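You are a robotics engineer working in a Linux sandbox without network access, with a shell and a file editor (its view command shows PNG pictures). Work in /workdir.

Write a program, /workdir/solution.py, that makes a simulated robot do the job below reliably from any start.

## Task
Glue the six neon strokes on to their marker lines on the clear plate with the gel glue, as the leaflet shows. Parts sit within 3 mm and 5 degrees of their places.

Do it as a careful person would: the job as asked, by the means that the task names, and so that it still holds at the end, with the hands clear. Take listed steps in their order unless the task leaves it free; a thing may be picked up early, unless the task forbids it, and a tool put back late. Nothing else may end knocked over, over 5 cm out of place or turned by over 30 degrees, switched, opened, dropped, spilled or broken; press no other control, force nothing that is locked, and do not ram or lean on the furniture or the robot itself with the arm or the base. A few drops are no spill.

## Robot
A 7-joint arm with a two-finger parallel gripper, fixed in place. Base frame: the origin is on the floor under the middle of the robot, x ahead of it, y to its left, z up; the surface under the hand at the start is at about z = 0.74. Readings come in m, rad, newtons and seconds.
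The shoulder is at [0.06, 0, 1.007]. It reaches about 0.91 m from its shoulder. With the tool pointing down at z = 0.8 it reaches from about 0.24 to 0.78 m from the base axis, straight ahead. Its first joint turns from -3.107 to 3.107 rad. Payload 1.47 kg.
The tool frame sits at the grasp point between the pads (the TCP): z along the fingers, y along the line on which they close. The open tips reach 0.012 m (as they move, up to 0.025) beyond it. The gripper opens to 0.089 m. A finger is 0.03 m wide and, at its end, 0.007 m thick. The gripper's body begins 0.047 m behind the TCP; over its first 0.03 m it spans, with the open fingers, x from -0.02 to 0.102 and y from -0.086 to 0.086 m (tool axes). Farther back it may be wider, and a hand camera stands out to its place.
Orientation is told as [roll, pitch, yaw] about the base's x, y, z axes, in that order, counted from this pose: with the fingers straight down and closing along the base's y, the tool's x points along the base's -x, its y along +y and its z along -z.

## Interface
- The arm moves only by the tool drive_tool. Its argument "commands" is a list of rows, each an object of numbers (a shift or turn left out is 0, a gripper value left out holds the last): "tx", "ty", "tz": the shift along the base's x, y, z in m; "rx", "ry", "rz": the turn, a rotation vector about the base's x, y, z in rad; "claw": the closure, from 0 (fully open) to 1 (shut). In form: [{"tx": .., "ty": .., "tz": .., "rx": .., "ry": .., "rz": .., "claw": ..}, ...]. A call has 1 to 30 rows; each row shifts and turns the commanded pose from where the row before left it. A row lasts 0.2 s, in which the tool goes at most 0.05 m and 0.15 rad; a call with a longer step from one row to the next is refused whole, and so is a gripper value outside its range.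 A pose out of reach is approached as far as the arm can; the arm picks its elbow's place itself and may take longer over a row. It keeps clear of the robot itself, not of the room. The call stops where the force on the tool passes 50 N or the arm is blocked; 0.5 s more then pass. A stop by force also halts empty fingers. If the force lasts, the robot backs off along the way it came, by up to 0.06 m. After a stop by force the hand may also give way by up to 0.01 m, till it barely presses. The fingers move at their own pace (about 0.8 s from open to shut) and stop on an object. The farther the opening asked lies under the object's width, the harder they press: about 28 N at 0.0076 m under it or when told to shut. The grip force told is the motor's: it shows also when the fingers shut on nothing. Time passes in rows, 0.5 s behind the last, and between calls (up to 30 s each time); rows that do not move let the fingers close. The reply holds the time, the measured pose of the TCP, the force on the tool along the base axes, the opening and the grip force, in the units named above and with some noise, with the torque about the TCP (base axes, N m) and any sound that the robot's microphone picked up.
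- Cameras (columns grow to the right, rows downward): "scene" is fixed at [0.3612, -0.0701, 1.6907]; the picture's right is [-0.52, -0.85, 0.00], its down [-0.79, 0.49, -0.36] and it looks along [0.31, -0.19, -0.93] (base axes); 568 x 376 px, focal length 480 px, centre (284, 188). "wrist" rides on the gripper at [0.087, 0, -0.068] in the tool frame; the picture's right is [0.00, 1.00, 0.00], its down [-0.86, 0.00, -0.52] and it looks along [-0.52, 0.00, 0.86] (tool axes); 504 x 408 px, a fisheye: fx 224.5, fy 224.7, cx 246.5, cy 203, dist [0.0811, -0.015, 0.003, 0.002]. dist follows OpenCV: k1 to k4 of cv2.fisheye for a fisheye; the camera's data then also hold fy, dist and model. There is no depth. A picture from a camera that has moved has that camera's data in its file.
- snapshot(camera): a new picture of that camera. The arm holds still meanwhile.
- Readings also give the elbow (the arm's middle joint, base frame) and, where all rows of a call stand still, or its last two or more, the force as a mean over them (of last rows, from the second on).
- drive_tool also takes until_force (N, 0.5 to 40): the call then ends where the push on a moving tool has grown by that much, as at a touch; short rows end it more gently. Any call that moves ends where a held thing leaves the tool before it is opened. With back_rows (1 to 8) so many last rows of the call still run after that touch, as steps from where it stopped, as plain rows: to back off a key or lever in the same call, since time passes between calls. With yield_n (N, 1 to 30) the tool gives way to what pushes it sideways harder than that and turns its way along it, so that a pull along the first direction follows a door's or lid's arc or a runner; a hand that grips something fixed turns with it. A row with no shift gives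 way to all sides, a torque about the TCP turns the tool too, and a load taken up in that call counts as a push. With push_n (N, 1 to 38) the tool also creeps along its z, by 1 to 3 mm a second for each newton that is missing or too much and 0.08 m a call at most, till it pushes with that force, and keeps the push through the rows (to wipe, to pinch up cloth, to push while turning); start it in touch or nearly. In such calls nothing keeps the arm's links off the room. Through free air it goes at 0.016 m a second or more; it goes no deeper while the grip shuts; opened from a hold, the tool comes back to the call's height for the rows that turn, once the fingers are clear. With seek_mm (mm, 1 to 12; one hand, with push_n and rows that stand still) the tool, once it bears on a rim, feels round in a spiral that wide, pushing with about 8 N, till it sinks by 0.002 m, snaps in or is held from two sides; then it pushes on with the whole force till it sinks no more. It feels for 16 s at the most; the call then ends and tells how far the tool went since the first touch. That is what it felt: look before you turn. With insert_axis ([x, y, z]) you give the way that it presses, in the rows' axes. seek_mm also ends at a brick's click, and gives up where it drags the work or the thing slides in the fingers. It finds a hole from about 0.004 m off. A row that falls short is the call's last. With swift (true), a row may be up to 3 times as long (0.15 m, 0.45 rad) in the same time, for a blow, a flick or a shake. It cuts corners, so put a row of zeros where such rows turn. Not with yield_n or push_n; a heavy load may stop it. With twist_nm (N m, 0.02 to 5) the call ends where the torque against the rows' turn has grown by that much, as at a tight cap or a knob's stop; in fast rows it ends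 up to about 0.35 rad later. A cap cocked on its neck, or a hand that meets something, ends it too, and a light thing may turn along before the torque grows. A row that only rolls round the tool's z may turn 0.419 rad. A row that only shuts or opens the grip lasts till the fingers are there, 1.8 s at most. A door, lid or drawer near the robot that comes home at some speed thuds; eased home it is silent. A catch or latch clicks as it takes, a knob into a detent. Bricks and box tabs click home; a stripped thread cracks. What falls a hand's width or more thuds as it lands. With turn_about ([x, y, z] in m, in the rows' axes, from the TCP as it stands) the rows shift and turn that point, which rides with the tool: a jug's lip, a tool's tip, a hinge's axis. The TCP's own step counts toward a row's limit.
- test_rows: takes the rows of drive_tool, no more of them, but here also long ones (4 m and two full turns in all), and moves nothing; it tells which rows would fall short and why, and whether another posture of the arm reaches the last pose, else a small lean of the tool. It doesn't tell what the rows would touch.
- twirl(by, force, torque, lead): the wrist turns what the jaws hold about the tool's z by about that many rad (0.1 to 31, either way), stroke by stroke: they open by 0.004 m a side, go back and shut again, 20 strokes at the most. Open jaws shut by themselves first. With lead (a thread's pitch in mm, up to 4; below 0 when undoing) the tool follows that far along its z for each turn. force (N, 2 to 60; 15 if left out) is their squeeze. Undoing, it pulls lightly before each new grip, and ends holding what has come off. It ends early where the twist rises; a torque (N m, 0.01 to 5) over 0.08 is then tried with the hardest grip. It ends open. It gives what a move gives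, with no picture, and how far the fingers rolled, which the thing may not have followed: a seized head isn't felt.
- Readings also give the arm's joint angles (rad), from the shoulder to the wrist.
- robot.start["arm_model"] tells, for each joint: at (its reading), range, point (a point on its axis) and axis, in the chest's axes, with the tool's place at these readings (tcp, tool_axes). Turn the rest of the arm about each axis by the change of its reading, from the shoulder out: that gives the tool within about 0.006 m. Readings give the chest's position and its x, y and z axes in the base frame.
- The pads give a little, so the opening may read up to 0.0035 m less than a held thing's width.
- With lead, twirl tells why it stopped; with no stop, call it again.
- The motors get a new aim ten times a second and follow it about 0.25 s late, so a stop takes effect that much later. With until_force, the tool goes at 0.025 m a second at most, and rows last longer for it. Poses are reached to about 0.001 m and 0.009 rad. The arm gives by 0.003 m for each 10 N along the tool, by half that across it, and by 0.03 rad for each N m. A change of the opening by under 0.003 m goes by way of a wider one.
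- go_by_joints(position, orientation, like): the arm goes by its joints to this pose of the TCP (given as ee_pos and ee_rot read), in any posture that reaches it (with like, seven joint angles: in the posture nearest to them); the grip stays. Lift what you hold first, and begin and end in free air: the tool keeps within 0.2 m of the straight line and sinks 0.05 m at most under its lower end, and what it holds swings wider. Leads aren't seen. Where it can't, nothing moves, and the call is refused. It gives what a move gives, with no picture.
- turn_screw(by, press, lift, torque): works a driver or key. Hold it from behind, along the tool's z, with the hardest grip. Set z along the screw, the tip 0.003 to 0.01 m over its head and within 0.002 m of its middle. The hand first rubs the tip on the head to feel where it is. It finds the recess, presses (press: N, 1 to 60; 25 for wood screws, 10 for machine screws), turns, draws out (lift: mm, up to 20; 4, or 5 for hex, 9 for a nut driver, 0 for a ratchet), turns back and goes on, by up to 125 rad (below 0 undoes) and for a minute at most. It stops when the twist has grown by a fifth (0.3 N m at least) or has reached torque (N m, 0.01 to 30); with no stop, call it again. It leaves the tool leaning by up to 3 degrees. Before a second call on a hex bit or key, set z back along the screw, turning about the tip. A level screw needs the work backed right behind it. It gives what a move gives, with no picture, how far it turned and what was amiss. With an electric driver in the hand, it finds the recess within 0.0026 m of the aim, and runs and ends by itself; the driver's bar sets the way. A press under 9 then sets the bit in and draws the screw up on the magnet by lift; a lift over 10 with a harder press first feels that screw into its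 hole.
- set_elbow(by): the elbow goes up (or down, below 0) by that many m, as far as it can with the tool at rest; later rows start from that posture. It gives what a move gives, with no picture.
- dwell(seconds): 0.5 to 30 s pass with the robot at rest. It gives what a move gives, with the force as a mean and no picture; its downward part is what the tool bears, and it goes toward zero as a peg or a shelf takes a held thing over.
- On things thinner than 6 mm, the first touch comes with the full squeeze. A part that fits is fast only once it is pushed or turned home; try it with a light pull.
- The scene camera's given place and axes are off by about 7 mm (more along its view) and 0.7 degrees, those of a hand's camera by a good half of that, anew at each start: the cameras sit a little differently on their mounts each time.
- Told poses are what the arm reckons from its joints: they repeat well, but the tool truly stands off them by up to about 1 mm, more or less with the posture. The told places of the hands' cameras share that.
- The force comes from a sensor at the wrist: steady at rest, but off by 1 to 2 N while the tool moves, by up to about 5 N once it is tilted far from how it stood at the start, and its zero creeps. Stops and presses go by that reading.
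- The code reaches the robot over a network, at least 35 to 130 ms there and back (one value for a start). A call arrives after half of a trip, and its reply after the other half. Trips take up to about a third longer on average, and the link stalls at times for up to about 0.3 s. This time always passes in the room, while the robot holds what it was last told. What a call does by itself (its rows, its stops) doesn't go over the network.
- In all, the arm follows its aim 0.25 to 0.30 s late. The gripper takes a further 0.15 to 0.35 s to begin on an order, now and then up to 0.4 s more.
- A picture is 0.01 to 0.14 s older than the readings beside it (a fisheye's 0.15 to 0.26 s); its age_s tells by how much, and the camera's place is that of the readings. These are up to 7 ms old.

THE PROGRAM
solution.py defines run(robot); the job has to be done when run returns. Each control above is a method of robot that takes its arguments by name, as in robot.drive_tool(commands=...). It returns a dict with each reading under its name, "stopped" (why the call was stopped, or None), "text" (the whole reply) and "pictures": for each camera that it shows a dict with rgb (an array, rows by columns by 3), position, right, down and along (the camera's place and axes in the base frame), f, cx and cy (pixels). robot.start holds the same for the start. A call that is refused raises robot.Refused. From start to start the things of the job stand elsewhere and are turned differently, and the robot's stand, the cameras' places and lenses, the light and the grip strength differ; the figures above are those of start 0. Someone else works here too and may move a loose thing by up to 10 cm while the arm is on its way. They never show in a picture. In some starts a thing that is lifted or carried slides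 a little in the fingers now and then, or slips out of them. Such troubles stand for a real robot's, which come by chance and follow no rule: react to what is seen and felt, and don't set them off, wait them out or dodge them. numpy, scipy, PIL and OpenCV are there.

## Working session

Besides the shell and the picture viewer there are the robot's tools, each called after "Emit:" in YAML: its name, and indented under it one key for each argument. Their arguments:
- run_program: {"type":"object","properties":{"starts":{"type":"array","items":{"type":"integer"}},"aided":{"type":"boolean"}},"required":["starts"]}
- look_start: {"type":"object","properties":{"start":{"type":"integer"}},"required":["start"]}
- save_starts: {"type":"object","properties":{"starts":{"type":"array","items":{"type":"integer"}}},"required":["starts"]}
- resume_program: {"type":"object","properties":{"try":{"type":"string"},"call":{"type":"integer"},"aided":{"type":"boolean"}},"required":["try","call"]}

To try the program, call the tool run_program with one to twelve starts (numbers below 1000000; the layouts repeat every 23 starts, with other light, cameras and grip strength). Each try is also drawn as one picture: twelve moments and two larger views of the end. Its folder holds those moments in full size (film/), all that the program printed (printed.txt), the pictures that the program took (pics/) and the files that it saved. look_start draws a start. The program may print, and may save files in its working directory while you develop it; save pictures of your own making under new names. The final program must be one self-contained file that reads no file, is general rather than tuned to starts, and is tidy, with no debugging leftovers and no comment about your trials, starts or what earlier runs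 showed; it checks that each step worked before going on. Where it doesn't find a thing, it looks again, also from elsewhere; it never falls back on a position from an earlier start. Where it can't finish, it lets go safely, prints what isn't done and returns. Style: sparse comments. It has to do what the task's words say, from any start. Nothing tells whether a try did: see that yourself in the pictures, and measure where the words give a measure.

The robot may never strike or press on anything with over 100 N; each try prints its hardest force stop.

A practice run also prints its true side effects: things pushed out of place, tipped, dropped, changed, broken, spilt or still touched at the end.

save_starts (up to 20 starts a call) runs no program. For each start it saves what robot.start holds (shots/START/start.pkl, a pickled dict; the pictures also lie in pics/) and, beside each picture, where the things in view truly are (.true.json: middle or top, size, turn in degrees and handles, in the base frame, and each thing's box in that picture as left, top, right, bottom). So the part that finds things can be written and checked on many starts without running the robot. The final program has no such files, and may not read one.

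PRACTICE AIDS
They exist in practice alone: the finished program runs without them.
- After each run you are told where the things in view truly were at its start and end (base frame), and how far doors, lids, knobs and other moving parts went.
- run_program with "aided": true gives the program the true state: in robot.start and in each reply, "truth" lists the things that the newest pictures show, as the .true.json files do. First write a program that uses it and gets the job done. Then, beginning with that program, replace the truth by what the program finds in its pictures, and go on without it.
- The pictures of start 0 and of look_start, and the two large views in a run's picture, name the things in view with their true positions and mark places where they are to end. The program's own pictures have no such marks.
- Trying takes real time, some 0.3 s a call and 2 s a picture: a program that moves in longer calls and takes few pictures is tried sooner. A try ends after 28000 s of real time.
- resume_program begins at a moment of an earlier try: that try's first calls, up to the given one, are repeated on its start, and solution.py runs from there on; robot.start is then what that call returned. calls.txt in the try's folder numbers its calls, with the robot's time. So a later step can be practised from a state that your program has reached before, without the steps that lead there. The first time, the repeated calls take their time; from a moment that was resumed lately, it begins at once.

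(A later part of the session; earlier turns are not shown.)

Emit:
run_program:
  starts: [3,8,11,14,16,17]
  aided: true

```text
start 3: the program ran to its end; ended at 966 s after 653 calls; force stops 0; side effects: none; picture: runs/032_start3/film.png
truly, at the start (base frame, m): blue neon vee middle [0.534, 0.034, 0.748], turned -55.0 degrees; long blue neon stroke middle [0.374, -0.029, 0.748], turned 79.0 degrees; short green neon stroke middle [0.544, -0.068, 0.748], turned -152.0 degrees; long green neon stroke middle [0.633, -0.464, 0.748], turned -75.0 degrees; orange neon curl middle [0.684, 0.013, 0.748], turned -63.0 degrees; pink neon hook middle [0.553, -0.497, 0.748], turned -34.0 degrees; new module middle [0.52, 0.225, 0.749], turned -84.0 degrees; scrap tray middle [0.645, 0.185, 0.752], turned -90.0 degrees; marked clear plate middle [0.57, -0.23, 0.745], turned -90.0 degrees
truly, at the end (base frame, m): blue neon vee middle [0.568, -0.229, 0.755], turned -90.0 degrees; long blue neon stroke middle [0.611, -0.231, 0.755], turned 90.0 degrees; short green neon stroke middle [0.515, -0.23, 0.755], turned -90.0 degrees; long green neon stroke middle [0.487, -0.23, 0.755], turned -90.0 degrees; orange neon curl middle [0.629, -0.168, 0.755], turned 111.0 degrees; pink neon hook middle [0.639, -0.266, 0.755], turned -90.0 degrees; marked clear plate middle [0.57, -0.229, 0.745], turned -90.0 degrees; gel glue bottle middle [0.685, -0.425, 0.8], turned -96.0 degrees; cocktail sign leaflet middle [0.839, -0.258, 0.873], turned -88.0 degrees
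the arm did not get there (stopped in row 3: the held thing left the tool; the commanded pose is now the measured one); trying again
the fingers did not close on the short green stroke; trying again
the arm did not get there (stopped in row 9: the held thing left the tool; the commanded pose is now the measured one); trying again

start 8: the program ran to its end; ended at 942 s after 619 calls; force stops 0; side effects: none; picture: runs/032_start8/film.png
truly, at the start (base frame, m): blue neon vee middle [0.623, 0.117, 0.748], turned 107.0 degrees; long blue neon stroke middle [0.507, 0.149, 0.748], turned 120.0 degrees; short green neon stroke middle [0.696, 0.02, 0.748], turned 118.0 degrees; long green neon stroke middle [0.61, -0.318, 0.748], turned 130.0 degrees; orange neon curl middle [0.775, 0.124, 0.748], turned 85.0 degrees; pink neon hook middle [0.526, -0.319, 0.748], turned -35.0 degrees; new module middle [0.57, 0.325, 0.749], turned -84.0 degrees
truly, at the end (base frame, m): blue neon vee middle [0.619, -0.13, 0.755], turned -90.0 degrees; long blue neon stroke middle [0.661, -0.129, 0.755], turned 90.0 degrees; short green neon stroke middle [0.566, -0.13, 0.755], turned 90.0 degrees; long green neon stroke middle [0.538, -0.131, 0.755], turned 90.0 degrees; orange neon curl middle [0.68, -0.073, 0.755], turned -91.0 degrees; pink neon hook middle [0.689, -0.169, 0.755], turned -90.0 degrees; marked clear plate middle [0.621, -0.13, 0.745], turned -90.0 degrees; gel glue bottle middle [0.736, -0.325, 0.8], turned -179.0 degrees
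the arm did not get there (stopped in row 29: the held thing left the tool; the commanded pose is now the measured one); trying again
the arm did not get there (stopped in row 11: the held thing left the tool; the commanded pose is now the measured one); trying again
the arm did not get there (stopped in row 15: the held thing left the tool; the commanded pose is now the measured one); trying again

start 11: the program ran to its end; ended at 1526 s after 1092 calls; force stops 0; side effects: none; picture: runs/032_start11/film.png
truly, at the start (base frame, m): blue neon vee middle [0.623, 0.076, 0.748], turned 177.0 degrees; long blue neon stroke middle [0.391, -0.084, 0.748], turned 133.0 degrees; short green neon stroke middle [0.565, -0.36, 0.748], turned 75.0 degrees; long green neon stroke middle [0.462, -0.282, 0.748], turned 33.0 degrees; orange neon curl middle [0.751, 0.152, 0.748], turned 84.0 degrees; pink neon hook middle [0.654, -0.275, 0.748], turned -178.0 degrees; gel glue bottle middle [0.735, -0.325, 0.8], turned -90.0 degrees; marked clear plate middle [0.62, -0.13, 0.745], turned -90.0 degrees
truly, at the end (base frame, m): blue neon vee middle [0.619, -0.129, 0.755], turned -90.0 degrees; long blue neon stroke middle [0.66, -0.128, 0.755], turned 90.0 degrees; short green neon stroke middle [0.563, -0.129, 0.755], turned -90.0 degrees; long green neon stroke middle [0.537, -0.13, 0.756], turned 90.0 degrees; orange neon curl middle [0.696, 0.126, 0.757], turned 91.0 degrees; pink neon hook middle [0.654, -0.275, 0.748], turned -178.0 degrees; scrap tray middle [0.695, 0.285, 0.752], turned -90.0 degrees; new module middle [0.57, 0.325, 0.749], turned -84.0 degrees; marked clear plate middle [0.621, -0.129, 0.745], turned -90.0 degrees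; cocktail sign leaflet middle [0.873, -0.212, 0.873], turned -89.0 degrees; arrow sign leaflet middle [0.919, 0.47, 0.873], turned -90.0 degrees; arrow sign board middle [0.62, 0.515, 0.763], turned -90.0 degrees
the fingers did not close on the blue vee; trying again
the arm did not get there (stopped in row 14: the held thing left the tool; the commanded pose is now the measured one); trying again
the short green stroke slipped out of the fingers; trying again
the arm did not get there (stopped in row 9: the held thing left the tool; the commanded pose is now the measured one); trying again
the arm did not get there (stopped in row 8: the held thing left the tool; the commanded pose is now the measured one); trying again
the orange curl is not to be seen; trying again
the orange curl is not to be seen; trying again
the orange curl is not to be seen; trying again
the orange curl is not to be seen; trying again
the orange curl is not to be seen; trying again
stopped: the orange curl is not to be seen
not done: the orange curl is not glued on its line
not done: the pink hook is not glued on its line

start 14: the program ran to its end; ended at 965 s after 620 calls; force stops 0; side effects: none; picture: runs/032_start14/film.png
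truly, at the start (base frame, m): blue neon vee middle [0.407, 0.291, 0.748], turned 88.0 degrees; long blue neon stroke middle [0.398, 0.042, 0.748], turned 82.0 degrees; short green neon stroke middle [0.707, -0.201, 0.748], turned -97.0 degrees; long green neon stroke middle [0.365, -0.069, 0.748], turned -159.0 degrees; orange neon curl middle [0.626, 0.303, 0.748], turned -160.0 degrees; pink neon hook middle [0.473, -0.101, 0.748], turned -157.0 degrees; marked clear plate middle [0.57, 0.07, 0.745], turned -90.0 degrees; gel glue bottle middle [0.685, -0.125, 0.8], turned -90.0 degrees; cocktail sign leaflet middle [0.839, 0.055, 0.873], turned -95.0 degrees
truly, at the end (base frame, m): blue neon vee middle [0.567, 0.071, 0.757], turned -90.0 degrees; long blue neon stroke middle [0.61, 0.07, 0.755], turned 90.0 degrees; short green neon stroke middle [0.514, 0.07, 0.755], turned 91.0 degrees; long green neon stroke middle [0.487, 0.068, 0.755], turned -89.0 degrees; orange neon curl middle [0.63, 0.128, 0.755], turned -89.0 degrees; pink neon hook middle [0.638, 0.033, 0.755], turned -90.0 degrees; marked clear plate middle [0.57, 0.07, 0.745], turned -90.0 degrees; gel glue bottle middle [0.686, -0.125, 0.8], turned -146.0 degrees; cocktail sign leaflet middle [0.839, 0.055, 0.873], turned -95.0 degrees
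the arm did not get there (stopped in row 9: the held thing left the tool; the commanded pose is now the measured one); trying again
the glue bottle slipped out of the fingers; trying again

start 16: the program ran to its end; ended at 1460 s after 1018 calls; force stops 0; side effects: none; picture: runs/032_start16/film.png
truly, at the start (base frame, m): blue neon vee middle [0.736, 0.151, 0.748], turned -158.0 degrees; long blue neon stroke middle [0.454, 0.142, 0.748], turned -1.0 degrees; short green neon stroke middle [0.439, -0.168, 0.748], turned -162.0 degrees; long green neon stroke middle [0.411, 0.006, 0.748], turned 150.0 degrees; orange neon curl middle [0.778, 0.044, 0.748], turned 73.0 degrees; pink neon hook middle [0.634, -0.392, 0.748], turned -124.0 degrees; new module middle [0.57, 0.375, 0.749], turned -84.0 degrees; scrap tray middle [0.695, 0.335, 0.752], turned -90.0 degrees; arrow sign board middle [0.62, 0.565, 0.763], turned -90.0 degrees
truly, at the end (base frame, m): blue neon vee middle [0.618, -0.083, 0.755], turned -90.0 degrees; long blue neon stroke middle [0.66, -0.081, 0.755], turned 90.0 degrees; short green neon stroke middle [0.564, -0.079, 0.755], turned -90.0 degrees; long green neon stroke middle [0.536, -0.08, 0.756], turned 90.0 degrees; orange neon curl middle [0.679, -0.022, 0.755], turned -90.0 degrees; pink neon hook middle [0.688, -0.116, 0.755], turned -90.0 degrees; marked clear plate middle [0.62, -0.079, 0.745], turned -90.0 degrees; gel glue bottle middle [0.736, -0.275, 0.8], turned -14.0 degrees; cocktail sign leaflet middle [0.919, -0.08, 0.873], turned -90.0 degrees
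the arm did not get there (stopped in row 12: the held thing left the tool; the commanded pose is now the measured one); trying again
the arm did not get there (stopped in row 10: the held thing left the tool; the commanded pose is now the measured one); trying again
the arm did not get there (stopped in row 15: the held thing left the tool; the commanded pose is now the measured one); trying again
the arm did not get there (stopped in row 6: the held thing left the tool; the commanded pose is now the measured one); trying again
the arm did not get there (stopped in row 11: the held thing left the tool; the commanded pose is now the measured one); trying again
the arm did not get there (stopped in row 18: the held thing left the tool; the commanded pose is now the measured one); trying again

start 17: the program ran to its end; ended at 631 s after 411 calls; force stops 0; side effects: none; picture: runs/032_start17/film.png
truly, at the start (base frame, m): blue neon vee middle [0.531, 0.087, 0.748], turned 92.0 degrees; long blue neon stroke middle [0.398, 0.098, 0.748], turned 3.0 degrees; short green neon stroke middle [0.403, -0.115, 0.748], turned -160.0 degrees; long green neon stroke middle [0.722, -0.206, 0.748], turned -28.0 degrees; orange neon curl middle [0.726, 0.131, 0.748], turned 142.0 degrees; pink neon hook middle [0.573, -0.341, 0.748], turned 19.0 degrees; gel glue bottle middle [0.685, -0.325, 0.8], turned -90.0 degrees; marked clear plate middle [0.57, -0.13, 0.745], turned -90.0 degrees
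truly, at the end (base frame, m): blue neon vee middle [0.568, -0.13, 0.756], turned -90.0 degrees; long blue neon stroke middle [0.61, -0.131, 0.755], turned -90.0 degrees; short green neon stroke middle [0.516, -0.13, 0.756], turned -90.0 degrees; long green neon stroke middle [0.487, -0.13, 0.755], turned 90.0 degrees; orange neon curl middle [0.63, -0.073, 0.755], turned -90.0 degrees; pink neon hook middle [0.639, -0.168, 0.755], turned -89.0 degrees; marked clear plate middle [0.57, -0.13, 0.745], turned -90.0 degrees; gel glue bottle middle [0.685, -0.325, 0.8], turned -90.0 degrees; cocktail sign leaflet middle [0.869, -0.13, 0.873], turned -90.0 degrees
```

```bash
cd /workdir; python3 dev/sum.py 32
```

```text
# 032_start3
  level 0.747 0.7466
  blue vee    age 39.7 [0. 0. 0.] 0.0 tilt 0 n2.0 n0.6
    !  207.5 p25 TROUBLE the arm did not get there (stopped in row 3: the held thing left the tool; the commanded pose is now the measured one) 
    !  230.5 p32 made out long blue stroke 0.98 Stroke [373.9 -29.4 740.5 -0.5 0.2 79. ]
    !  247.8 p36 made out long blue stroke 0.95 Stroke [373.7 -28.9 741.4 -0.5 -0.2 79. ]
  long blue   age 39.8 [ 0. -2. 0.] 180.0 tilt 0 n0.4 n0.4
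    !  406.2 p52 TROUBLE the fingers did not close on the short green stroke 
    !  409.5 p55 over short green stroke 0.0 [0. 0. 0.] err [ 97.6 -25.8 4. ] -18 tilt 90 cost 0.0
    !  425.5 p60 made out short green stroke 0.98 Fallen [446.3 -43.1 739.7 1.3 -0.6 126.3]
    !  442.5 p64 made out short green stroke 0.99 Fallen [447.3 -42.7 740. 0.9 -0.5 125.7]
  short gree  age 29.3 [-1. -1. 0.] 0.0 tilt 1 n0.4 n-0.5
  long green  age 29.5 [-1. -1. 0.] 0.0 tilt 0 n-0.1 n-1.1
    !  730.9 p95 TROUBLE the arm did not get there (stopped in row 9: the held thing left the tool; the commanded pose is now the measured one) 
    !  747.3 p102 made out orange curl 0.94 Stroke [638.3 -41.9 741.3 -0.7 -7. 115.5]
    !  764.6 p106 made out orange curl 0.99 Stroke [637.2 -42.8 742.3 -0.1 0.7 115.5]
    !  815.4 p113 hold glue bottle 0.77 [ 0. 0.2 -16.8 0. 0. -0. ] 0.0256 old err [ 1. -0.8 15.4] tilt 0 new err [ 1.1 -0.7 -1.4] tilt 0
    !  838.5 p115 carry orange curl 0 0.05 err [ 0.2 -3. 1.8] 159 tilt 179
  orange cur  sought age 44.6 [-1.4 3. 0. ] 201.0 tilt 180 n-0.1 n-0.2
    !  889.0 p120 hold glue bottle 0.81 [ 0. -0. -4.3 -0.1 0. 0. ] 0.0256 old err [ 0.4 -0.7 4.3] tilt 0 new err [ 0.4 -0.6 0. ] tilt 0
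    !  962.6 p128 final long blue stroke 0.86 [2.52 0.18] TRUE [ 1. -2. 0.] 180.0 tilt 0
    !  962.6 p128 final long green stroke 0.81 [2.61 1.07] TRUE [ 0. -1. 0.] 0.0 tilt 0
    !  962.6 p128 final orange curl 0.88 [0.56 1.59] TRUE [-0.4 3. 0. ] 201.0 tilt 180
  pink hook   r0.012/0 age 29.5 [0. 0.6 0. ] 1.0 tilt 1 n0.9 n-0.0
# 032_start8
  level 0.7471 0.747
    !  116.3 p16 TROUBLE the arm did not get there (stopped in row 29: the held thing left the tool; the commanded pose is now the measured one) 
    !  136.6 p23 made out blue vee 0.85 Stroke [ 634.3 -103.5 747.2 0.2 0.5 -66.2]
    !  153.8 p27 made out blue vee 0.89 Stroke [ 634.1 -103.6 748.3 -0.5 0.3 -66.2]
    !  178.3 p28 TROUBLE the arm did not get there (stopped in row 11: the held thing left the tool; the commanded pose is now the measured one) 
    !  200.7 p35 made out blue vee 0.88 Stroke [ 567.4 -131.9 747.1 -0. -0.8 -76.1]
    !  218.0 p39 made out blue vee 0.9 Stroke [ 567.2 -131.8 748.4 -0.5 0.7 -76.2]
  blue vee    n6.2 n6.2 n7.0 n7.0 age 41.0 [0. 0. 0.] 0.0 tilt 0 n0.5 n-0.9
  long blue   age 38.4 [0. 1. 0.] 180.0 tilt 0 n0.5 n-0.4
  short gree  age 34.7 [0. 1. 0.] 180.0 tilt 0 n-0.5 n-1.5
    !  539.7 p72 hold glue bottle 0.83 [ 0. 0.1 -2.9 0.1 -0. -0. ] 0.0255 old err [-0.5 -0.8 3.6] tilt 0 new err [-0.5 -0.8 0.7] tilt 0
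  long green  age 39.6 [ 1. -1. 0.] 180.0 tilt 0 n0.6 n-0.2
    !  638.8 p80 TROUBLE the arm did not get there (stopped in row 15: the held thing left the tool; the commanded pose is now the measured one) 
    !  655.1 p87 made out glue bottle 0.81 Fallen [ 699.5 -115. 748.1 1.4 -1. 108.5]
    !  671.8 p91 made out glue bottle 0.9 Fallen [ 699.7 -115.4 747.7 0.3 -0.2 107. ]
    !  715.5 p97 made out glue bottle 0.89 Fallen [639.4 52.9 740.9 0.8 -0.8 90.3]
  orange cur  n7.4 n7.4 r0/0.05 age 37.3 [0.6 0. 0. ] -1.0 tilt 0 n0.7 n-0.3
    !  899.4 p116 carry pink hook 0 0.008 err [-0.3 -0.2 3. ] 0 tilt 5
    !  938.0 p120 final blue vee 0.69 [0.37 0.23] TRUE [0. 0. 0.] 0.0 tilt 0
  pink hook   r0/0.11 age 32.9 [ 1. -1.4 0. ] 0.0 tilt 0 n0.2 n0.2
# 032_start11
  level 0.7469 0.7458
    !  107.1 p16 TROUBLE the fingers did not close on the blue vee 
    !  110.5 p19 over blue vee 0.59 [ 32.1 -20.5 87.8] err [33.4 27.2 -0.1] 90 tilt 0 cost 0.0
  blue vee    age 47.3 [1. 1. 0.] 0.0 tilt 0 n0.5 n-1.0
  long blue   age 35.4 [0. 1. 0.] 180.0 tilt 0 n1.3 n0.2
    !  295.5 p38 TROUBLE the arm did not get there (stopped in row 14: the held thing left the tool; the commanded pose is now the measured one) 
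    !  315.3 p45 made out short green stroke 0.95 Fallen [ 585.2 -280.9 737.5 -6.1 5. 100.1]
    !  330.4 p49 made out short green stroke 0.99 Fallen [ 583.7 -280.2 740.7 -0. -0. 102.8]
    !  350.5 p50 TROUBLE the short green stroke slipped out of the fingers 
    !  376.4 p57 made out short green stroke 0.98 Stroke [ 474. -379.2 741.7 -6.3 -1.2 177.8]
    !  391.4 p61 made out short green stroke 0.97 Stroke [ 473.4 -379.3 742.4 1.5 -0.6 177.8]
    !  454.7 p69 carry short green stroke 0 0.0079 err [2.7 0.5 2.5] 0 tilt 180
  short gree  age 31.5 [-2. 0. 0.] 0.0 tilt 180 n0.9 n-0.0
  long green  age 30.8 [ 0. -1. 1.] 180.0 tilt 0 n-0.7 n-1.9
    !  592.1 p82 TROUBLE the arm did not get there (stopped in row 9: the held thing left the tool; the commanded pose is now the measured one) 
    !  608.2 p89 made out glue bottle 0.43 Fallen [639.7 554.3 750.6 0.6 -0.5 88.9]
    !  629.6 p93 made out glue bottle 0.47 Fallen [655.1 544. 726.3 0.4 -0.4 90.1]
    !  652.5 p98 made out glue bottle 0.61 Fallen [647.5 582.1 734.9 20.4 -21.8 92.8]
    !  672.0 p102 made out glue bottle 0.21 Fallen [533. 727. 732.6 -2.7 2.6 105.4]
    !  690.1 p107 made out glue bottle 0.61 Fallen [ 758.1 -211.5 742.6 3.8 -2.9 95.4]
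    !  706.9 p111 made out glue bottle 0.85 Fallen [ 761.9 -214.4 741.3 0.3 -0.3 90. ]
    !  755.2 p117 made out glue bottle 0.91 Fallen [640.9 54.5 740.5 0.1 -0.1 91.8]
    !  850.2 p126 TROUBLE the arm did not get there (stopped in row 8: the held thing left the tool; the commanded pose is now the measured one) 
    !  874.9 p133 made out orange curl 0.57 Stroke [694.8 121.6 753.5 -5.8 -9.2 103.8]
    !  892.8 p137 made out orange curl 0.24 Stroke [691.8 128.4 756.8 10.4 20.7 61.9]
    !  915.6 p142 made out orange curl 0.57 Stroke [696.1 129.1 754. -4.9 -17.5 64.8]
  orange cur  r0/0.05
# 032_start14
  level 0.7463 0.7452
    !  112.1 p17 carry blue vee 388 0.0079 err [0.1 1.4 1.9] -0 tilt 5
  blue vee    age 37.8 [0. 1. 2.] 0.0 tilt 5 n0.9 n-0.3
    !  183.2 p23 TROUBLE the arm did not get there (stopped in row 9: the held thing left the tool; the commanded pose is now the measured one) 
    !  208.0 p30 made out glue bottle 0.68 Fallen [701.4 4.7 743.9 -0.4 8.6 -6.7]
    !  225.2 p34 made out glue bottle 0.87 Fallen [704.2 4.5 745. 13.9 -1.4 173.4]
    !  279.1 p40 made out glue bottle 0.89 Fallen [ 574.3 -183.1 740.9 0.7 -0.7 90.6]
  long blue   n6.2 n6.2 r0/0.11 sought age 40.1 [ 0. -1. 0.] 180.0 tilt 0 n-0.6 n-1.8
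  short gree  r0.09/0.03 age 28.7 [-1. 0. 0.] 180.0 tilt 0 n-0.1 n-1.1
    !  558.0 p67 TROUBLE the glue bottle slipped out of the fingers 
    !  581.1 p74 made out glue bottle 0.73 Fallen [659.2 -53.2 738.2 -0.1 -0.3 5.7]
    !  596.9 p78 made out glue bottle 0.85 Fallen [660. -52.6 740.4 0.1 -0.6 5.8]
    !  644.8 p84 made out glue bottle 0.87 Fallen [ 580.7 -142.6 740.9 0.4 -0.4 90.1]
  long green  sought age 32.7 [ 0. -2. 0.] 0.0 tilt 0 n-0.6 n-1.9
  orange cur  age 34.3 [1.6 0. 0. ] 1.0 tilt 0 n0.4 n-0.6
    !  881.5 p107 hold glue bottle 0.93 [ 0. 0.3 -3.1 -0. 0. -0. ] 0.0256 old err [0. 0.1 3.4] tilt 1 new err [0.2 0.3 0.3] tilt 1
    !  884.6 p108 hold glue bottle 0.9 [ 0. 0.2 -3.3 0.1 -0. -0. ] 0.0256 old err [-0.2 0.9 3.3] tilt 1 new err [-0.2 1.1 -0. ] tilt 1
    !  962.1 p116 final blue vee 0.71 [1.85 0.11] TRUE [-1. 1. 2.] 0.0 tilt 5
    !  962.1 p116 final short green stroke 0.69 [0.33 0.75] TRUE [-1. 0. 0.] 181.0 tilt 0
    !  962.1 p116 final long green stroke 0.86 [2.34 0.31] TRUE [ 0. -2. 0.] 1.0 tilt 0
  pink hook   age 29.5 [ 0. -0.4 0. ] 0.0 tilt 0 n-1.0 n-1.9
# 032_start16
  level 0.7466 0.7463
    !  69.8 p12 TROUBLE the arm did not get there (stopped in row 12: the held thing left the tool; the commanded pose is now the measured one) 
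    !  93.8 p19 made out glue bottle 0.75 Fallen [ 689. -147.3 757.4 20.6 -11.7 120.8]
    !  109.5 p23 made out glue bottle 0.86 Fallen [ 697. -147.1 746.7 -0.3 0.2 107.2]
    !  157.0 p29 made out glue bottle 0.87 Fallen [ 578.9 -256.3 740.3 0.3 -0.3 90.1]
    !  213.1 p34 TROUBLE the arm did not get there (stopped in row 10: the held thing left the tool; the commanded pose is now the measured one) 
    !  237.2 p41 made out glue bottle 0.71 Fallen [ 640.5 -199.7 742.6 8.6 -6.6 98. ]
    !  253.2 p45 made out glue bottle 0.92 Fallen [ 640.5 -198.7 744.1 7.4 -6. 97.3]
    !  297.2 p51 made out glue bottle 0.88 Fallen [ 579.6 -258.5 740. 0.3 -0.3 90.3]
  blue vee    n5.9 n5.9 n5.8 n5.8 age 38.3 [ 1. -3. 0.] 0.0 tilt 0 n1.0 n-0.1
    !  487.5 p69 TROUBLE the arm did not get there (stopped in row 15: the held thing left the tool; the commanded pose is now the measured one) 
    !  513.8 p76 made out long blue stroke 0.89 Stroke [582.8 42.2 743.1 -6.8 -1.8 134.4]
    !  530.6 p80 made out long blue stroke 0.88 Stroke [581.8 41.2 744.6 -3.1 6. 134.3]
    !  580.2 p84 TROUBLE the arm did not get there (stopped in row 6: the held thing left the tool; the commanded pose is now the measured one) 
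    !  618.3 p92 over long blue stroke 0.0 [0. 0. 0.] err [-67.1 22.1 3.6] -0 tilt 90 cost 0.0
    !  619.9 p93 over long blue stroke 0.0 [0. 0. 0.] err [-32.7 7.7 3.6] 1 tilt 90 cost 0.0
    !  639.3 p98 made out long blue stroke 0.96 Fallen [671.7 109.6 736.3 1.6 -1.6 90.8]
    !  656.3 p102 made out long blue stroke 0.97 Fallen [668.8 109. 738.5 -0.2 0.2 89.5]
    !  694.0 p108 made out long blue stroke 0.99 Fallen [620. 150.3 739.5 -0. 0. 90.1]
  long blue   n6.2 n6.2 age 34.0 [ 0. -1. 0.] 180.0 tilt 0 n0.9 n-0.2
  short gree  age 29.4 [-1. -1. 0.] 0.0 tilt 0 n0.7 n-0.1
  long green  age 26.5 [-1. -1. 1.] 180.0 tilt 0 n0.1 n0.1
  orange cur  age 29.8 [-0.4 0. 0. ] 0.0 tilt 0 n1.3 n-0.0
    ! 1132.3 p155 TROUBLE the arm did not get there (stopped in row 11: the held thing left the tool; the commanded pose is now the measured one) 
    ! 1146.8 p162 made out glue bottle 0.85 Fallen [ 669.4 -160.9 747.6 -1.5 2.2 63.5]
    ! 1162.2 p166 made out glue bottle 0.9 Fallen [ 670.1 -158.8 746.7 -0.2 0.4 64.3]
    ! 1214.5 p172 made out glue bottle 0.89 Fallen [ 578.9 -259. 740.1 0.7 -0.7 90.4]
  pink hook   n-0.6 n-6.4 r0/0.11 age 35.6 [1. 0.6 0. ] 0.0 tilt 0 n0.4 n-0.8
# 032_start17
  level 0.7465 0.7461
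  blue vee    age 35.9 [0. 0. 1.] 0.0 tilt 0 n1.0 n-0.3
  long blue   age 35.8 [ 0. -1. 0.] 0.0 tilt 0 n1.1 n0.2
  short gree  age 27.9 [0. 0. 1.] 0.0 tilt 0 n-0.7 n-1.7
  long green  r0/0.11 age 29.1 [ 0. -1. 0.] 180.0 tilt 0 n-0.4 n-1.0
  orange cur  r0/0.05 age 28.1 [-0.4 -1. 0. ] 0.0 tilt 0 n1.3 n0.3
    !  627.3 p71 final blue vee 0.67 [0.56 0.07] TRUE [0. 0. 1.] 0.0 tilt 0
    !  627.3 p71 final short green stroke 0.66 [0.27 0.49] TRUE [1. 0. 1.] 0.0 tilt 0
  pink hook   r0/0.05 age 41.1 [ 0. -0.4 0. ] 1.0 tilt 0 n-0.2 n-1.2
```

```bash
cd /workdir; wc -l src/*.py; cat src/10_head.py src/20_view.py
```

```text
  270 src/10_head.py
  218 src/20_view.py
  165 src/30_strokes.py
  128 src/35_things.py
  187 src/50_arm.py
  257 src/60_room.py
  585 src/70_job.py
 1810 total
"""Glue the six neon strokes of the cocktail sign on to their marker lines."""
from copy import copy
from functools import cached_property, lru_cache
from itertools import islice

import cv2
import numpy as np
from scipy.ndimage import map_coordinates
from scipy.optimize import least_squares
from scipy.spatial import cKDTree
from scipy.spatial.transform import Rotation

MM = 0.001
UP = np.array([0.0, 0.0, 1.0])
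TABLE_Z = 0.74
PLATE_RISE = 7 * MM
SHOULDER = np.array([0.06, 0.0, 1.007])
MAX_OPENING = 0.0888


class Trouble(Exception):
    """A step did not work."""


class Stuck(Trouble):
    """Something has fallen into the wet glue and set there."""


# ---------------------------------------------------------------- geometry

def pose(position=(0, 0, 0), rotation=None):
    T = np.eye(4)
    T[:3, 3] = position
    if rotation is not None:
        T[:3, :3] = rotation
    return T


def turn(axis, angle):
    return Rotation.from_euler(axis, angle).as_matrix()


def flat_pose(x, y, z, yaw):
    return pose((x, y, z), turn("z", yaw))


def nudge(v):
    return pose(v[:3], Rotation.from_rotvec(v[3:6]).as_matrix())


def inverse(T):
    return pose(-T[:3, :3].T @ T[:3, 3], T[:3, :3].T)


def apply(T, points):
    return np.asarray(points) @ T[:3, :3].T + T[:3, 3]


def shifted(T, by):
    return pose(T[:3, 3] + by, T[:3, :3])


def yaw_of(T):
    return np.arctan2(T[1, 0], T[0, 0])


def wrap(angle):
    return (angle + np.pi) % (2 * np.pi) - np.pi


def norm(v):
    return np.linalg.norm(v, axis=-1)


def at_height(xy, z):
    xy = np.asarray(xy, float)
    return np.concatenate([xy, np.broadcast_to(z, xy.shape[:-1])[..., None]], axis=-1)


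DOWN = np.diag([-1.0, 1.0, -1.0])


def hand(position, yaw, lean=0.0):
    """Tool pose; the camera looks along yaw, and lean swings the fingertips that way."""
    return pose(position, turn("z", yaw) @ turn("y", -lean) @ DOWN)


def bearing(position):
    return np.arctan2(position[1] - SHOULDER[1], position[0] - SHOULDER[0])


def outward(position):
    a = bearing(position)
    return np.array([np.cos(a), np.sin(a), 0.0])


# ---------------------------------------------------------------- the sign

def arc(centre, radius, angles):
    return np.asarray(centre) + radius * np.c_[np.cos(angles), np.sin(angles)]


def bent(a, b, c, radius):
    a, b, c = (np.array(p, float) for p in (a, b, c))
    u, v = (a - b) / norm(a - b), (c - b) / norm(c - b)
    half = np.arccos(u @ v) / 2
    centre = b + (u + v) / norm(u + v) * radius / np.sin(half)
    first, last = (np.arctan2(*(b + w * radius / np.tan(half) - centre)[::-1]) for w in (u, v))
    return np.vstack([a, arc(centre, radius, first + wrap(last - first) * np.linspace(0, 1, 6)), c])


HALF_WIDTH, HEIGHT = 4 * MM, 16 * MM
LEVELS = np.array([0, 3, 6, 9, 12, 13.2, 14.3, 15.2, 15.8]) * MM
SEEN_HIGHER = 0.8 * MM  # the foot's edge is lost in shadow


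def half_width(z):
    return np.sqrt(np.maximum(HALF_WIDTH ** 2 - np.maximum(z - HEIGHT + HALF_WIDTH, 0) ** 2, 0))


class Stroke:
    """A wall with a round top. Its frame is the plate's, moved to the middle of its foot.

    dots are shares of its length. A hold is a place on the wall (mm from the start, or from the end
    if below 0) or, across the curl, a direction and a shift."""
    half, height, tip_rise = HALF_WIDTH, HEIGHT, 4 * MM

    def __init__(self, name, colour, line_mm, dots, holds):
        self.name, self.colour = name, colour
        line = np.array(line_mm, float) * MM
        self.runs = np.r_[0, np.cumsum(norm(np.diff(line, axis=0)))]
        self.length = self.runs[-1]
        self.straight = len(line) == 2
        self.line = line
        middle = self.along(np.linspace(0, self.length, 50))[0].mean(0)
        self.line = line - middle
        self.home = pose(at_height(middle, 0))
        self.homes = [self.home, self.home @ flat_pose(0, 0, 0, np.pi)] if self.straight else [self.home]
        self.dots = np.array(dots) * self.length
        self.holds = [self._wall_hold(h * MM) if np.isscalar(h) else self._span_hold(*h) for h in holds]
        self.spine = self.along(np.linspace(0, self.length, int(self.length / (2 * MM)) + 1))[0]
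        self.core = at_height(self.spine[1:-1], self.height / 2)
        self.hull = self.skin([0.0], 5 * MM)

    def _wall_hold(self, s):
        p, t = self.along(s % self.length)
        return flat_pose(*p, 0, np.arctan2(t[1], t[0])), 2 * self.half

    def _span_hold(self, degrees, shift_mm):
        centre = at_height(CURL_CENTRE * MM, 0) - self.home[:3, 3]
        place = pose(centre, turn("z", np.radians(degrees + 90))) @ pose((shift_mm * MM, 0, 0))
        return place, 2 * (CURL_RADIUS * MM + HALF_WIDTH)

    def along(self, s):
        def point(q):
            return np.stack([np.interp(q, self.runs, self.line[:, k]) for k in (0, 1)], axis=-1)

        tangent = point(s + 1.5 * MM) - point(s - 1.5 * MM)
        return point(s), tangent / norm(tangent)[..., None]

    def offsets(self, xy):
        """How far points lie aside of the line, and beyond its ends."""
        legs = np.diff(self.line, axis=0) / np.diff(self.runs)[:, None]
        starts = self.line[:-1]
        ahead = xy @ legs.T - (starts * legs).sum(1)
        normals = legs[:, ::-1] * [1, -1]
        aside = xy @ normals.T - (starts * normals).sum(1)
        gaps = np.hypot(aside, ahead - np.clip(ahead, 0, np.diff(self.runs)))
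        leg = gaps.argmin(-1)[..., None]
        gap, aside, run = (np.take_along_axis(a, leg, -1)[..., 0] for a in (gaps, aside, ahead + self.runs[:-1]))
        beyond = np.maximum(-run, run - self.length)
        return np.where(beyond > 0, np.abs(aside), gap), beyond

    def gaps(self, origin, rays):
        """How far these rays pass by; below 0 where they meet the stroke."""
        sink = np.maximum(-rays[:, 2:], 0.05)
        runs = (origin[2] - SEEN_HIGHER - LEVELS) / sink
        aside, beyond = self.offsets(origin[:2] + rays[:, None, :2] * runs[..., None])
        return np.maximum(aside - half_width(LEVELS), beyond).min(1)

    def on_cut_end(self, origin, rays):
        """Which of these rays meet one of the cut ends, where the colour is broken by the wires."""
        hit = np.zeros(len(rays), bool)
        for p, t, side in zip(*self.along(np.array([0, self.length])), (-1, 1)):
            end = inverse(flat_pose(*p, 0, np.arctan2(*(side * t)[::-1])))
            o, d = apply(end, origin), rays @ end[:3, :3].T
            q = o + d * (o[0] / np.maximum(-d[:, :1], 1e-6))
            hit |= (o[0] > 0) & (np.abs(q[:, 1]) < self.half + 2 * MM) & (np.abs(q[:, 2] - 4 * MM) < 8 * MM)
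        return hit

    def could_cover(self, points):
        return 0.6 < np.sqrt(points.var(0).sum() / self.spine.var(0).sum()) < 1.9

    def rough_yaw(self, points):
        return min(np.radians(np.arange(0, 360, 8)),
                   key=lambda a: (cKDTree(self.spine).query(points @ turn("z", a)[:2, :2])[0] ** 2).sum())

    def skin(self, levels, step=1.5 * MM):
        p, t = self.along(np.linspace(0, self.length, int(self.length / step) + 1))
        n = t[:, ::-1] * [1, -1]
        return np.vstack([at_height(p + side * half_width(z) * n, z) for z in levels for side in (-1, 1)])


CURL_CENTRE, CURL_RADIUS = np.array([-58.0, 52.0]), 21
STROKES = [
    Stroke("blue vee", "blue", bent((-58, 25), (0, -33), (58, 25), 12), (0.12, 0.5, 0.88), (50, -50, 40, -40, 22, -22)),
    Stroke("long blue stroke", "blue", [(-62, 40), (62, 40)], (0.2, 0.5, 0.8), (62, 45, -45, 25, -25)),
    Stroke("short green stroke", "green", [(0, -38), (0, -72)], (0.27, 0.73), (17,)),
    Stroke("long green stroke", "green", [(-36, -83), (36, -83)], (0.2, 0.8), (36, 13, -13, 8, -8)),
    Stroke("orange curl", "orange", arc(CURL_CENTRE, CURL_RADIUS, np.radians(np.linspace(-5, 205, 15))),
           (0.25, 0.75), ((10, 0), (12, 5), (14, 7))),
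    Stroke("pink hook", "pink", bent((12, 50), (28, 78), (66, 84), 15), (0.3, 0.8), (-15, -11, 10, 13, 16)),
]


class Bottle:
    """The glue bottle's yellow body between two heights. Its frame is at the nozzle's tip."""
    name, colour = "glue bottle", "yellow"
    RADIUS, TOP, ROUNDING = 12.7 * MM, 97 * MM, 4 * MM

    def __init__(self, low, high):
        self.low, self.high = low, high
        self.core = at_height(np.zeros((12, 2)), np.linspace(low + 6 * MM, self.TOP - 6 * MM, 12))
        self.hull = np.vstack([(0, 0, 0), at_height(arc((0, 0), self.RADIUS, np.arange(6)), low)])

    def gaps(self, origin, rays):
        nearest = -(rays[:, :2] @ origin[:2]) / np.maximum(norm(rays[:, :2]) ** 2, 0.01)
        p = origin + rays[:, None] * (nearest[:, None] + np.linspace(-0.04, 0.04, 81))[..., None]
        q = np.stack([norm(p[..., :2]) - self.RADIUS, p[..., 2] - self.high], axis=-1) + self.ROUNDING
        rounded = norm(np.maximum(q, 0)) + np.minimum(q.max(-1), 0) - self.ROUNDING
        return np.maximum(rounded, self.low - p[..., 2]).min(1)

    def could_cover(self, points):
        return 10 * MM < np.sqrt(points.var(0).sum()) < 80 * MM

    def rough_yaw(self, points):
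        return 0.0


BOTTLE, BOTTLE_IN_HOLDER = Bottle(31.8 * MM, 95 * MM), Bottle(46 * MM, Bottle.TOP)
HOLDER_FLOOR, HOLDER_DEPTH = 12 * MM, 48 * MM


class Fallen(Stroke):
    """Something straight that lies on its side: a stroke with its round edge to +y, the bottle with its nozzle to +x.

    upright is the thing's own frame in this one."""

    def __init__(self, thing):
        self.thing, angles = thing, np.radians(np.arange(0, 181, 15))
        if thing is BOTTLE:
            length, self.half, self.height = thing.TOP - thing.low, thing.RADIUS, 2 * thing.RADIUS
            self.left = self.half * np.sin(angles)
            self.right = -self.left
            self.upright = pose((thing.TOP - length / 2, 0, self.half), turn("y", -np.pi / 2) @ turn("z", np.pi))
        else:
            length, self.half, self.height, self.tip_rise = thing.length, HEIGHT / 2, 2 * HALF_WIDTH, 1.5 * MM
            self.left, self.right = self.half - HALF_WIDTH * (1 - np.sin(angles)), -self.half
            self.upright = pose((0, -self.half, HALF_WIDTH), turn("x", -np.pi / 2)) @ inverse(thing.holds[0][0])
        self.levels = self.height * (1 - np.cos(angles)) / 2
        super().__init__(thing.name, thing.colour, [(0, 0), (length / MM, 0)], (),
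                         length / MM * np.array([0.5, 0.35, 0.65, 0.22, 0.78, 0.05, 0.95]))

    def gaps(self, origin, rays):
        runs = (origin[2] - self.levels) / np.maximum(-rays[:, 2:], 0.05)
        x, y = origin[0] + rays[:, :1] * runs, origin[1] + rays[:, 1:2] * runs
        return np.max([y - self.left, self.right - y, np.abs(x) - self.length / 2], axis=0).min(1)


FALLEN = {thing: Fallen(thing) for thing in [BOTTLE] + [s for s in STROKES if s.straight]}
# ---------------------------------------------------------------- pictures

def told_place(picture):
    u, _, vt = np.linalg.svd(np.array([picture[k] for k in ("right", "down", "along")], float).T)
    return pose(picture["position"], u @ vt)


class View:
    """A picture with its camera. mount is the shared correction of that camera's told pose."""

    def __init__(self, picture, told, mount):
        self.rgb = np.asarray(picture["rgb"])
        self.told, self.mount = told, mount
        self.focal = np.array([picture["f"], picture.get("fy", picture["f"])], float)
        self.centre = np.array([picture["cx"], picture["cy"]], float)
        self.fisheye = np.array(picture["dist"], float) if picture.get("model") == "fisheye" else None
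        self.size = np.array(self.rgb.shape[1::-1])

    @property
    def camera(self):
        return self.told @ nudge(self.mount)

    @cached_property
    def table_light(self):
        return np.percentile(self.rgb[::4, ::4].max(2), 75)

    @cached_property
    def shade(self):
        return cv2.GaussianBlur(self.rgb.astype(np.float32), (0, 0), 0.6).max(2) / self.table_light

    @cached_property
    def chroma(self):
        """Red against green and blue against both, where 0 is the table's tint."""
        log = np.log(cv2.GaussianBlur(self.rgb.astype(np.float32), (0, 0), 0.6) + 6)
        chroma = log @ np.array([[1, -0.5], [-1, -0.5], [0, 1]], np.float32)
        return chroma - np.median(chroma[self.shade > 0.4][::7], axis=0)

    @cached_property
    def plain(self):
        """1 where the picture is as bright and colourless as the table."""
        return ((self.shade > 0.55) & (norm(self.chroma) < 0.3)).astype(np.float32)

    def _stretch(self, angle):
        return 1 + angle ** 2 * np.polyval(self.fisheye[::-1], angle ** 2)

    def project(self, points):
        q = apply(inverse(self.camera), points)
        if self.fisheye is None:
            return q[..., :2] / np.maximum(q[..., 2:], 1e-3) * self.focal + self.centre
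        r = norm(q[..., :2]) + 1e-12
        angle = np.minimum(np.arctan2(r, q[..., 2]), 1.6)
        return q[..., :2] * (angle * self._stretch(angle) / r)[..., None] * self.focal + self.centre

    def local_rays(self, pixels):
        m = (np.asarray(pixels, float) - self.centre) / self.focal
        r = norm(m) + 1e-12
        angle = np.arctan(r)
        if self.fisheye is not None:
            for _ in range(10):
                angle = r / self._stretch(angle)
        return at_height(m * (np.sin(angle) / r)[..., None], np.cos(angle))

    def rays(self, pixels):
        return self.local_rays(pixels) @ self.camera[:3, :3].T

    def on_level(self, pixels, z):
        origin, d = self.camera[:3, 3], self.rays(pixels)
        return origin + d * ((z - origin[2]) / np.minimum(d[..., 2:], -0.02))

    def sample(self, image, pixels):
        return map_coordinates(image, [pixels[..., 1], pixels[..., 0]], order=1, mode="nearest")

    def warp(self, image, points):
        pixels = self.project(points).astype(np.float32)
        return cv2.remap(image, pixels[..., 0], pixels[..., 1], cv2.INTER_LINEAR)


# ---------------------------------------------------------------- the plate

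AREA_LOW, AREA_HIGH = np.array([0.15, -0.8]), np.array([1.1, 0.8])


def area_grid(step, z):
    x, y = (np.arange(AREA_LOW[k], AREA_HIGH[k], step) for k in (0, 1))
    return at_height(np.stack(np.meshgrid(x, y, indexing="ij"), axis=-1), z)


def spot_plate(view):
    """Match the marker drawing in a picture seen from above; gives (score, x, y, yaw)."""
    step, half = 2 * MM, 62
    grid = area_grid(step, TABLE_Z + PLATE_RISE)
    top = view.warp(view.rgb[..., 1].astype(np.float32), grid) + 4
    ground = cv2.morphologyEx(top, cv2.MORPH_CLOSE, np.ones((7, 7)))
    dark = cv2.GaussianBlur(np.clip(1 - top / ground - 0.1, 0, 0.5), (0, 0), 1.6)
    dark += np.random.default_rng(0).normal(0, 0.01, dark.shape).astype(np.float32)

    def match(yaw, image, corner):
        template = np.zeros((2 * half + 1,) * 2, np.float32)
        for s in STROKES:
            p = apply(flat_pose(0, 0, 0, yaw) @ s.home, at_height(s.line, 0))[:, 1::-1] / step + half
            cv2.polylines(template, [np.int32(p * 16)], False, 1.0, 2, shift=4)
        scores = cv2.matchTemplate(image, cv2.GaussianBlur(template, (0, 0), 1.6), cv2.TM_CCOEFF_NORMED)
        return scores.max(), corner + np.unravel_index(scores.argmax(), scores.shape), yaw

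    _, cell, yaw = max((match(a, dark, np.zeros(2, int)) for a in np.radians(np.arange(0, 360, 6))),
                       key=lambda m: m[0])
    corner = np.maximum(cell - 5, 0)
    patch = dark[corner[0]:cell[0] + 2 * half + 6, corner[1]:cell[1] + 2 * half + 6]
    score, cell, yaw = max((match(yaw + a, patch, corner) for a in np.radians(np.arange(-4, 5))),
                           key=lambda m: m[0])
    return (score, *(AREA_LOW + (cell + half) * step), yaw)


def line_probes(stroke):
    """Points on a marker line, the way to search from each, and which of them are its ends."""
    p, t = stroke.along(np.arange(4 * MM, stroke.length - 3 * MM, 4 * MM))
    ends, out = stroke.along(np.array([0, stroke.length]))
    return (np.vstack([p, ends]) + stroke.home[:2, 3],
            np.vstack([t[:, ::-1] * [1, -1], out * [[-1], [1]]]),
            np.arange(len(p) + 2) >= len(p))


def dark_line_offset(profile, is_end):
    """Index of a dark line's middle, or of its end, in a profile with 0.25 mm steps."""
    if is_end:
        dark, light = np.median(profile[:12]), profile[-20:-8]
        level = (dark + np.median(light)) / 2
        k = np.argmax(profile > level)
        if dark > 0.55 * np.median(light) or light.min() < 0.8 * np.median(light) or k < 8:
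            return None
        return k - (profile[k] - level) / (profile[k] - profile[k - 1])
    k = np.argmin(profile[10:-10]) + 10
    dim, bright = sorted((profile[:k].max(), profile[k:].max()))
    if profile[k] >= 0.55 * dim or dim < 0.7 * bright:
        return None
    level = (profile[k] + dim) / 2
    a, b = k - np.argmax(profile[k::-1] > level), k + np.argmax(profile[k:] > level)
    a = a + (profile[a] - level) / (profile[a] - profile[a + 1])
    b = b - (profile[b] - level) / (profile[b] - profile[b - 1])
    return (a + b) / 2 if 14 < b - a < 28 else None


def line_marks(view, plate, strokes):
    """Where the bare lines show in a picture: plate points, search ways and camera rays."""
    points, ways, is_end = (np.concatenate(a) for a in zip(*map(line_probes, strokes)))
    steps = np.arange(-32, 33) * 0.25 * MM
    pixels = view.project(apply(plate, at_height(points[:, None] + ways[:, None] * steps[:, None], 0)))
    profiles = view.sample(view.rgb[..., 1].astype(float), pixels)
    sharp = norm(pixels[:, -1] - pixels[:, 0]) > 8
    inside = np.all((pixels > 0) & (pixels < view.size - 1), axis=(1, 2))
    found, seen = [], []
    for i in np.flatnonzero(sharp & inside):
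        k = dark_line_offset(profiles[i], is_end[i])
        if k is not None:
            found.append(i)
            seen.append([np.interp(k, np.arange(len(steps)), pixels[i, :, c]) for c in (0, 1)])
    return points[found], ways[found], view.local_rays(np.reshape(seen, (-1, 2)))


def line_misfit(camera, plate, marks):
    points, ways, rays = marks
    T = inverse(plate) @ camera
    d = rays @ T[:3, :3].T
    hit = T[:2, 3] - d[:, :2] * T[2, 3] / d[:, 2:]
    return ((hit - points) * ways).sum(1) / MM


def slide_on_lines(view, plate, strokes):
    """The plate pose, shifted by up to 2 cm to where this picture shows its lines."""
    points, ways, is_end = (np.concatenate(a) for a in zip(*map(line_probes, strokes)))
    span = np.arange(-20, 21, 2) * MM
    shifts = np.stack(np.meshgrid(span, span), axis=-1).reshape(-1, 1, 2)
    left, middle, right = (
        np.log(view.sample(view.rgb[..., 1] + 8.0, view.project(apply(plate, at_height(
            points[~is_end] + side * ways[~is_end] + shifts, 0))))) for side in (-6 * MM, 0, 6 * MM))
    score = np.clip(np.minimum(left, right) - middle, 0, 1).sum(1)
    return plate @ pose(at_height(shifts[score.argmax(), 0], 0))


def calibrate(views, plate, level_known):
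    """Fit the plate's pose and the wrist camera's mount to the lines in several pictures."""
    mount, level = views[0].mount, plate[2, 3]
    for k in range(4):
        marks = [line_marks(v, plate if k else slide_on_lines(v, plate, STROKES), STROKES) for v in views]

        def unpack(x):
            return x[:6], plate @ flat_pose(*x[6:])

        def misfit(x):
            m, p = unpack(x)
            prior = np.r_[m / np.repeat([0.02, 0.04], 3), (p[2, 3] - level) / (0.02 * MM if level_known else 0.01)]
            return np.concatenate([line_misfit(v.told @ nudge(m), p, k) for v, k in zip(views, marks)] + [prior])

        fit = least_squares(misfit, np.r_[mount, np.zeros(4)], loss="soft_l1", f_scale=0.3, x_scale=MM)
        mount[:], plate = unpack(fit.x)
    good = int((np.abs(fit.fun) < 0.6).sum())
    if good < 40 * len(views) or good < 0.75 * len(fit.fun):
        raise Trouble("the marker lines do not show clearly")
    return plate


def track_plate(view, plate, strokes):
    """The plate's pose, trimmed by the lines of these strokes, and how many marks bear it out."""
    spread = np.array([1.5 * MM, 1.5 * MM, 0.004])
    marks = line_marks(view, plate, strokes)

    def place(x):
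        return plate @ flat_pose(*(x * spread)[:2], 0, x[2] * spread[2])

    fit = least_squares(lambda x: np.r_[line_misfit(view.camera, place(x), marks), x / 2], np.zeros(3),
                        loss="soft_l1", f_scale=0.3)
    return place(fit.x), int((np.abs(fit.fun[:-3]) < 0.7).sum())


def dot_shows(view, plate, stroke, s):
    """Whether the line is covered by something pale at this place."""
    spots = stroke.along(s + np.arange(-3, 4) * MM)[0]
    return view.sample(view.shade, view.project(apply(plate @ stroke.home, at_height(spots, MM)))).max() > 0.55
```

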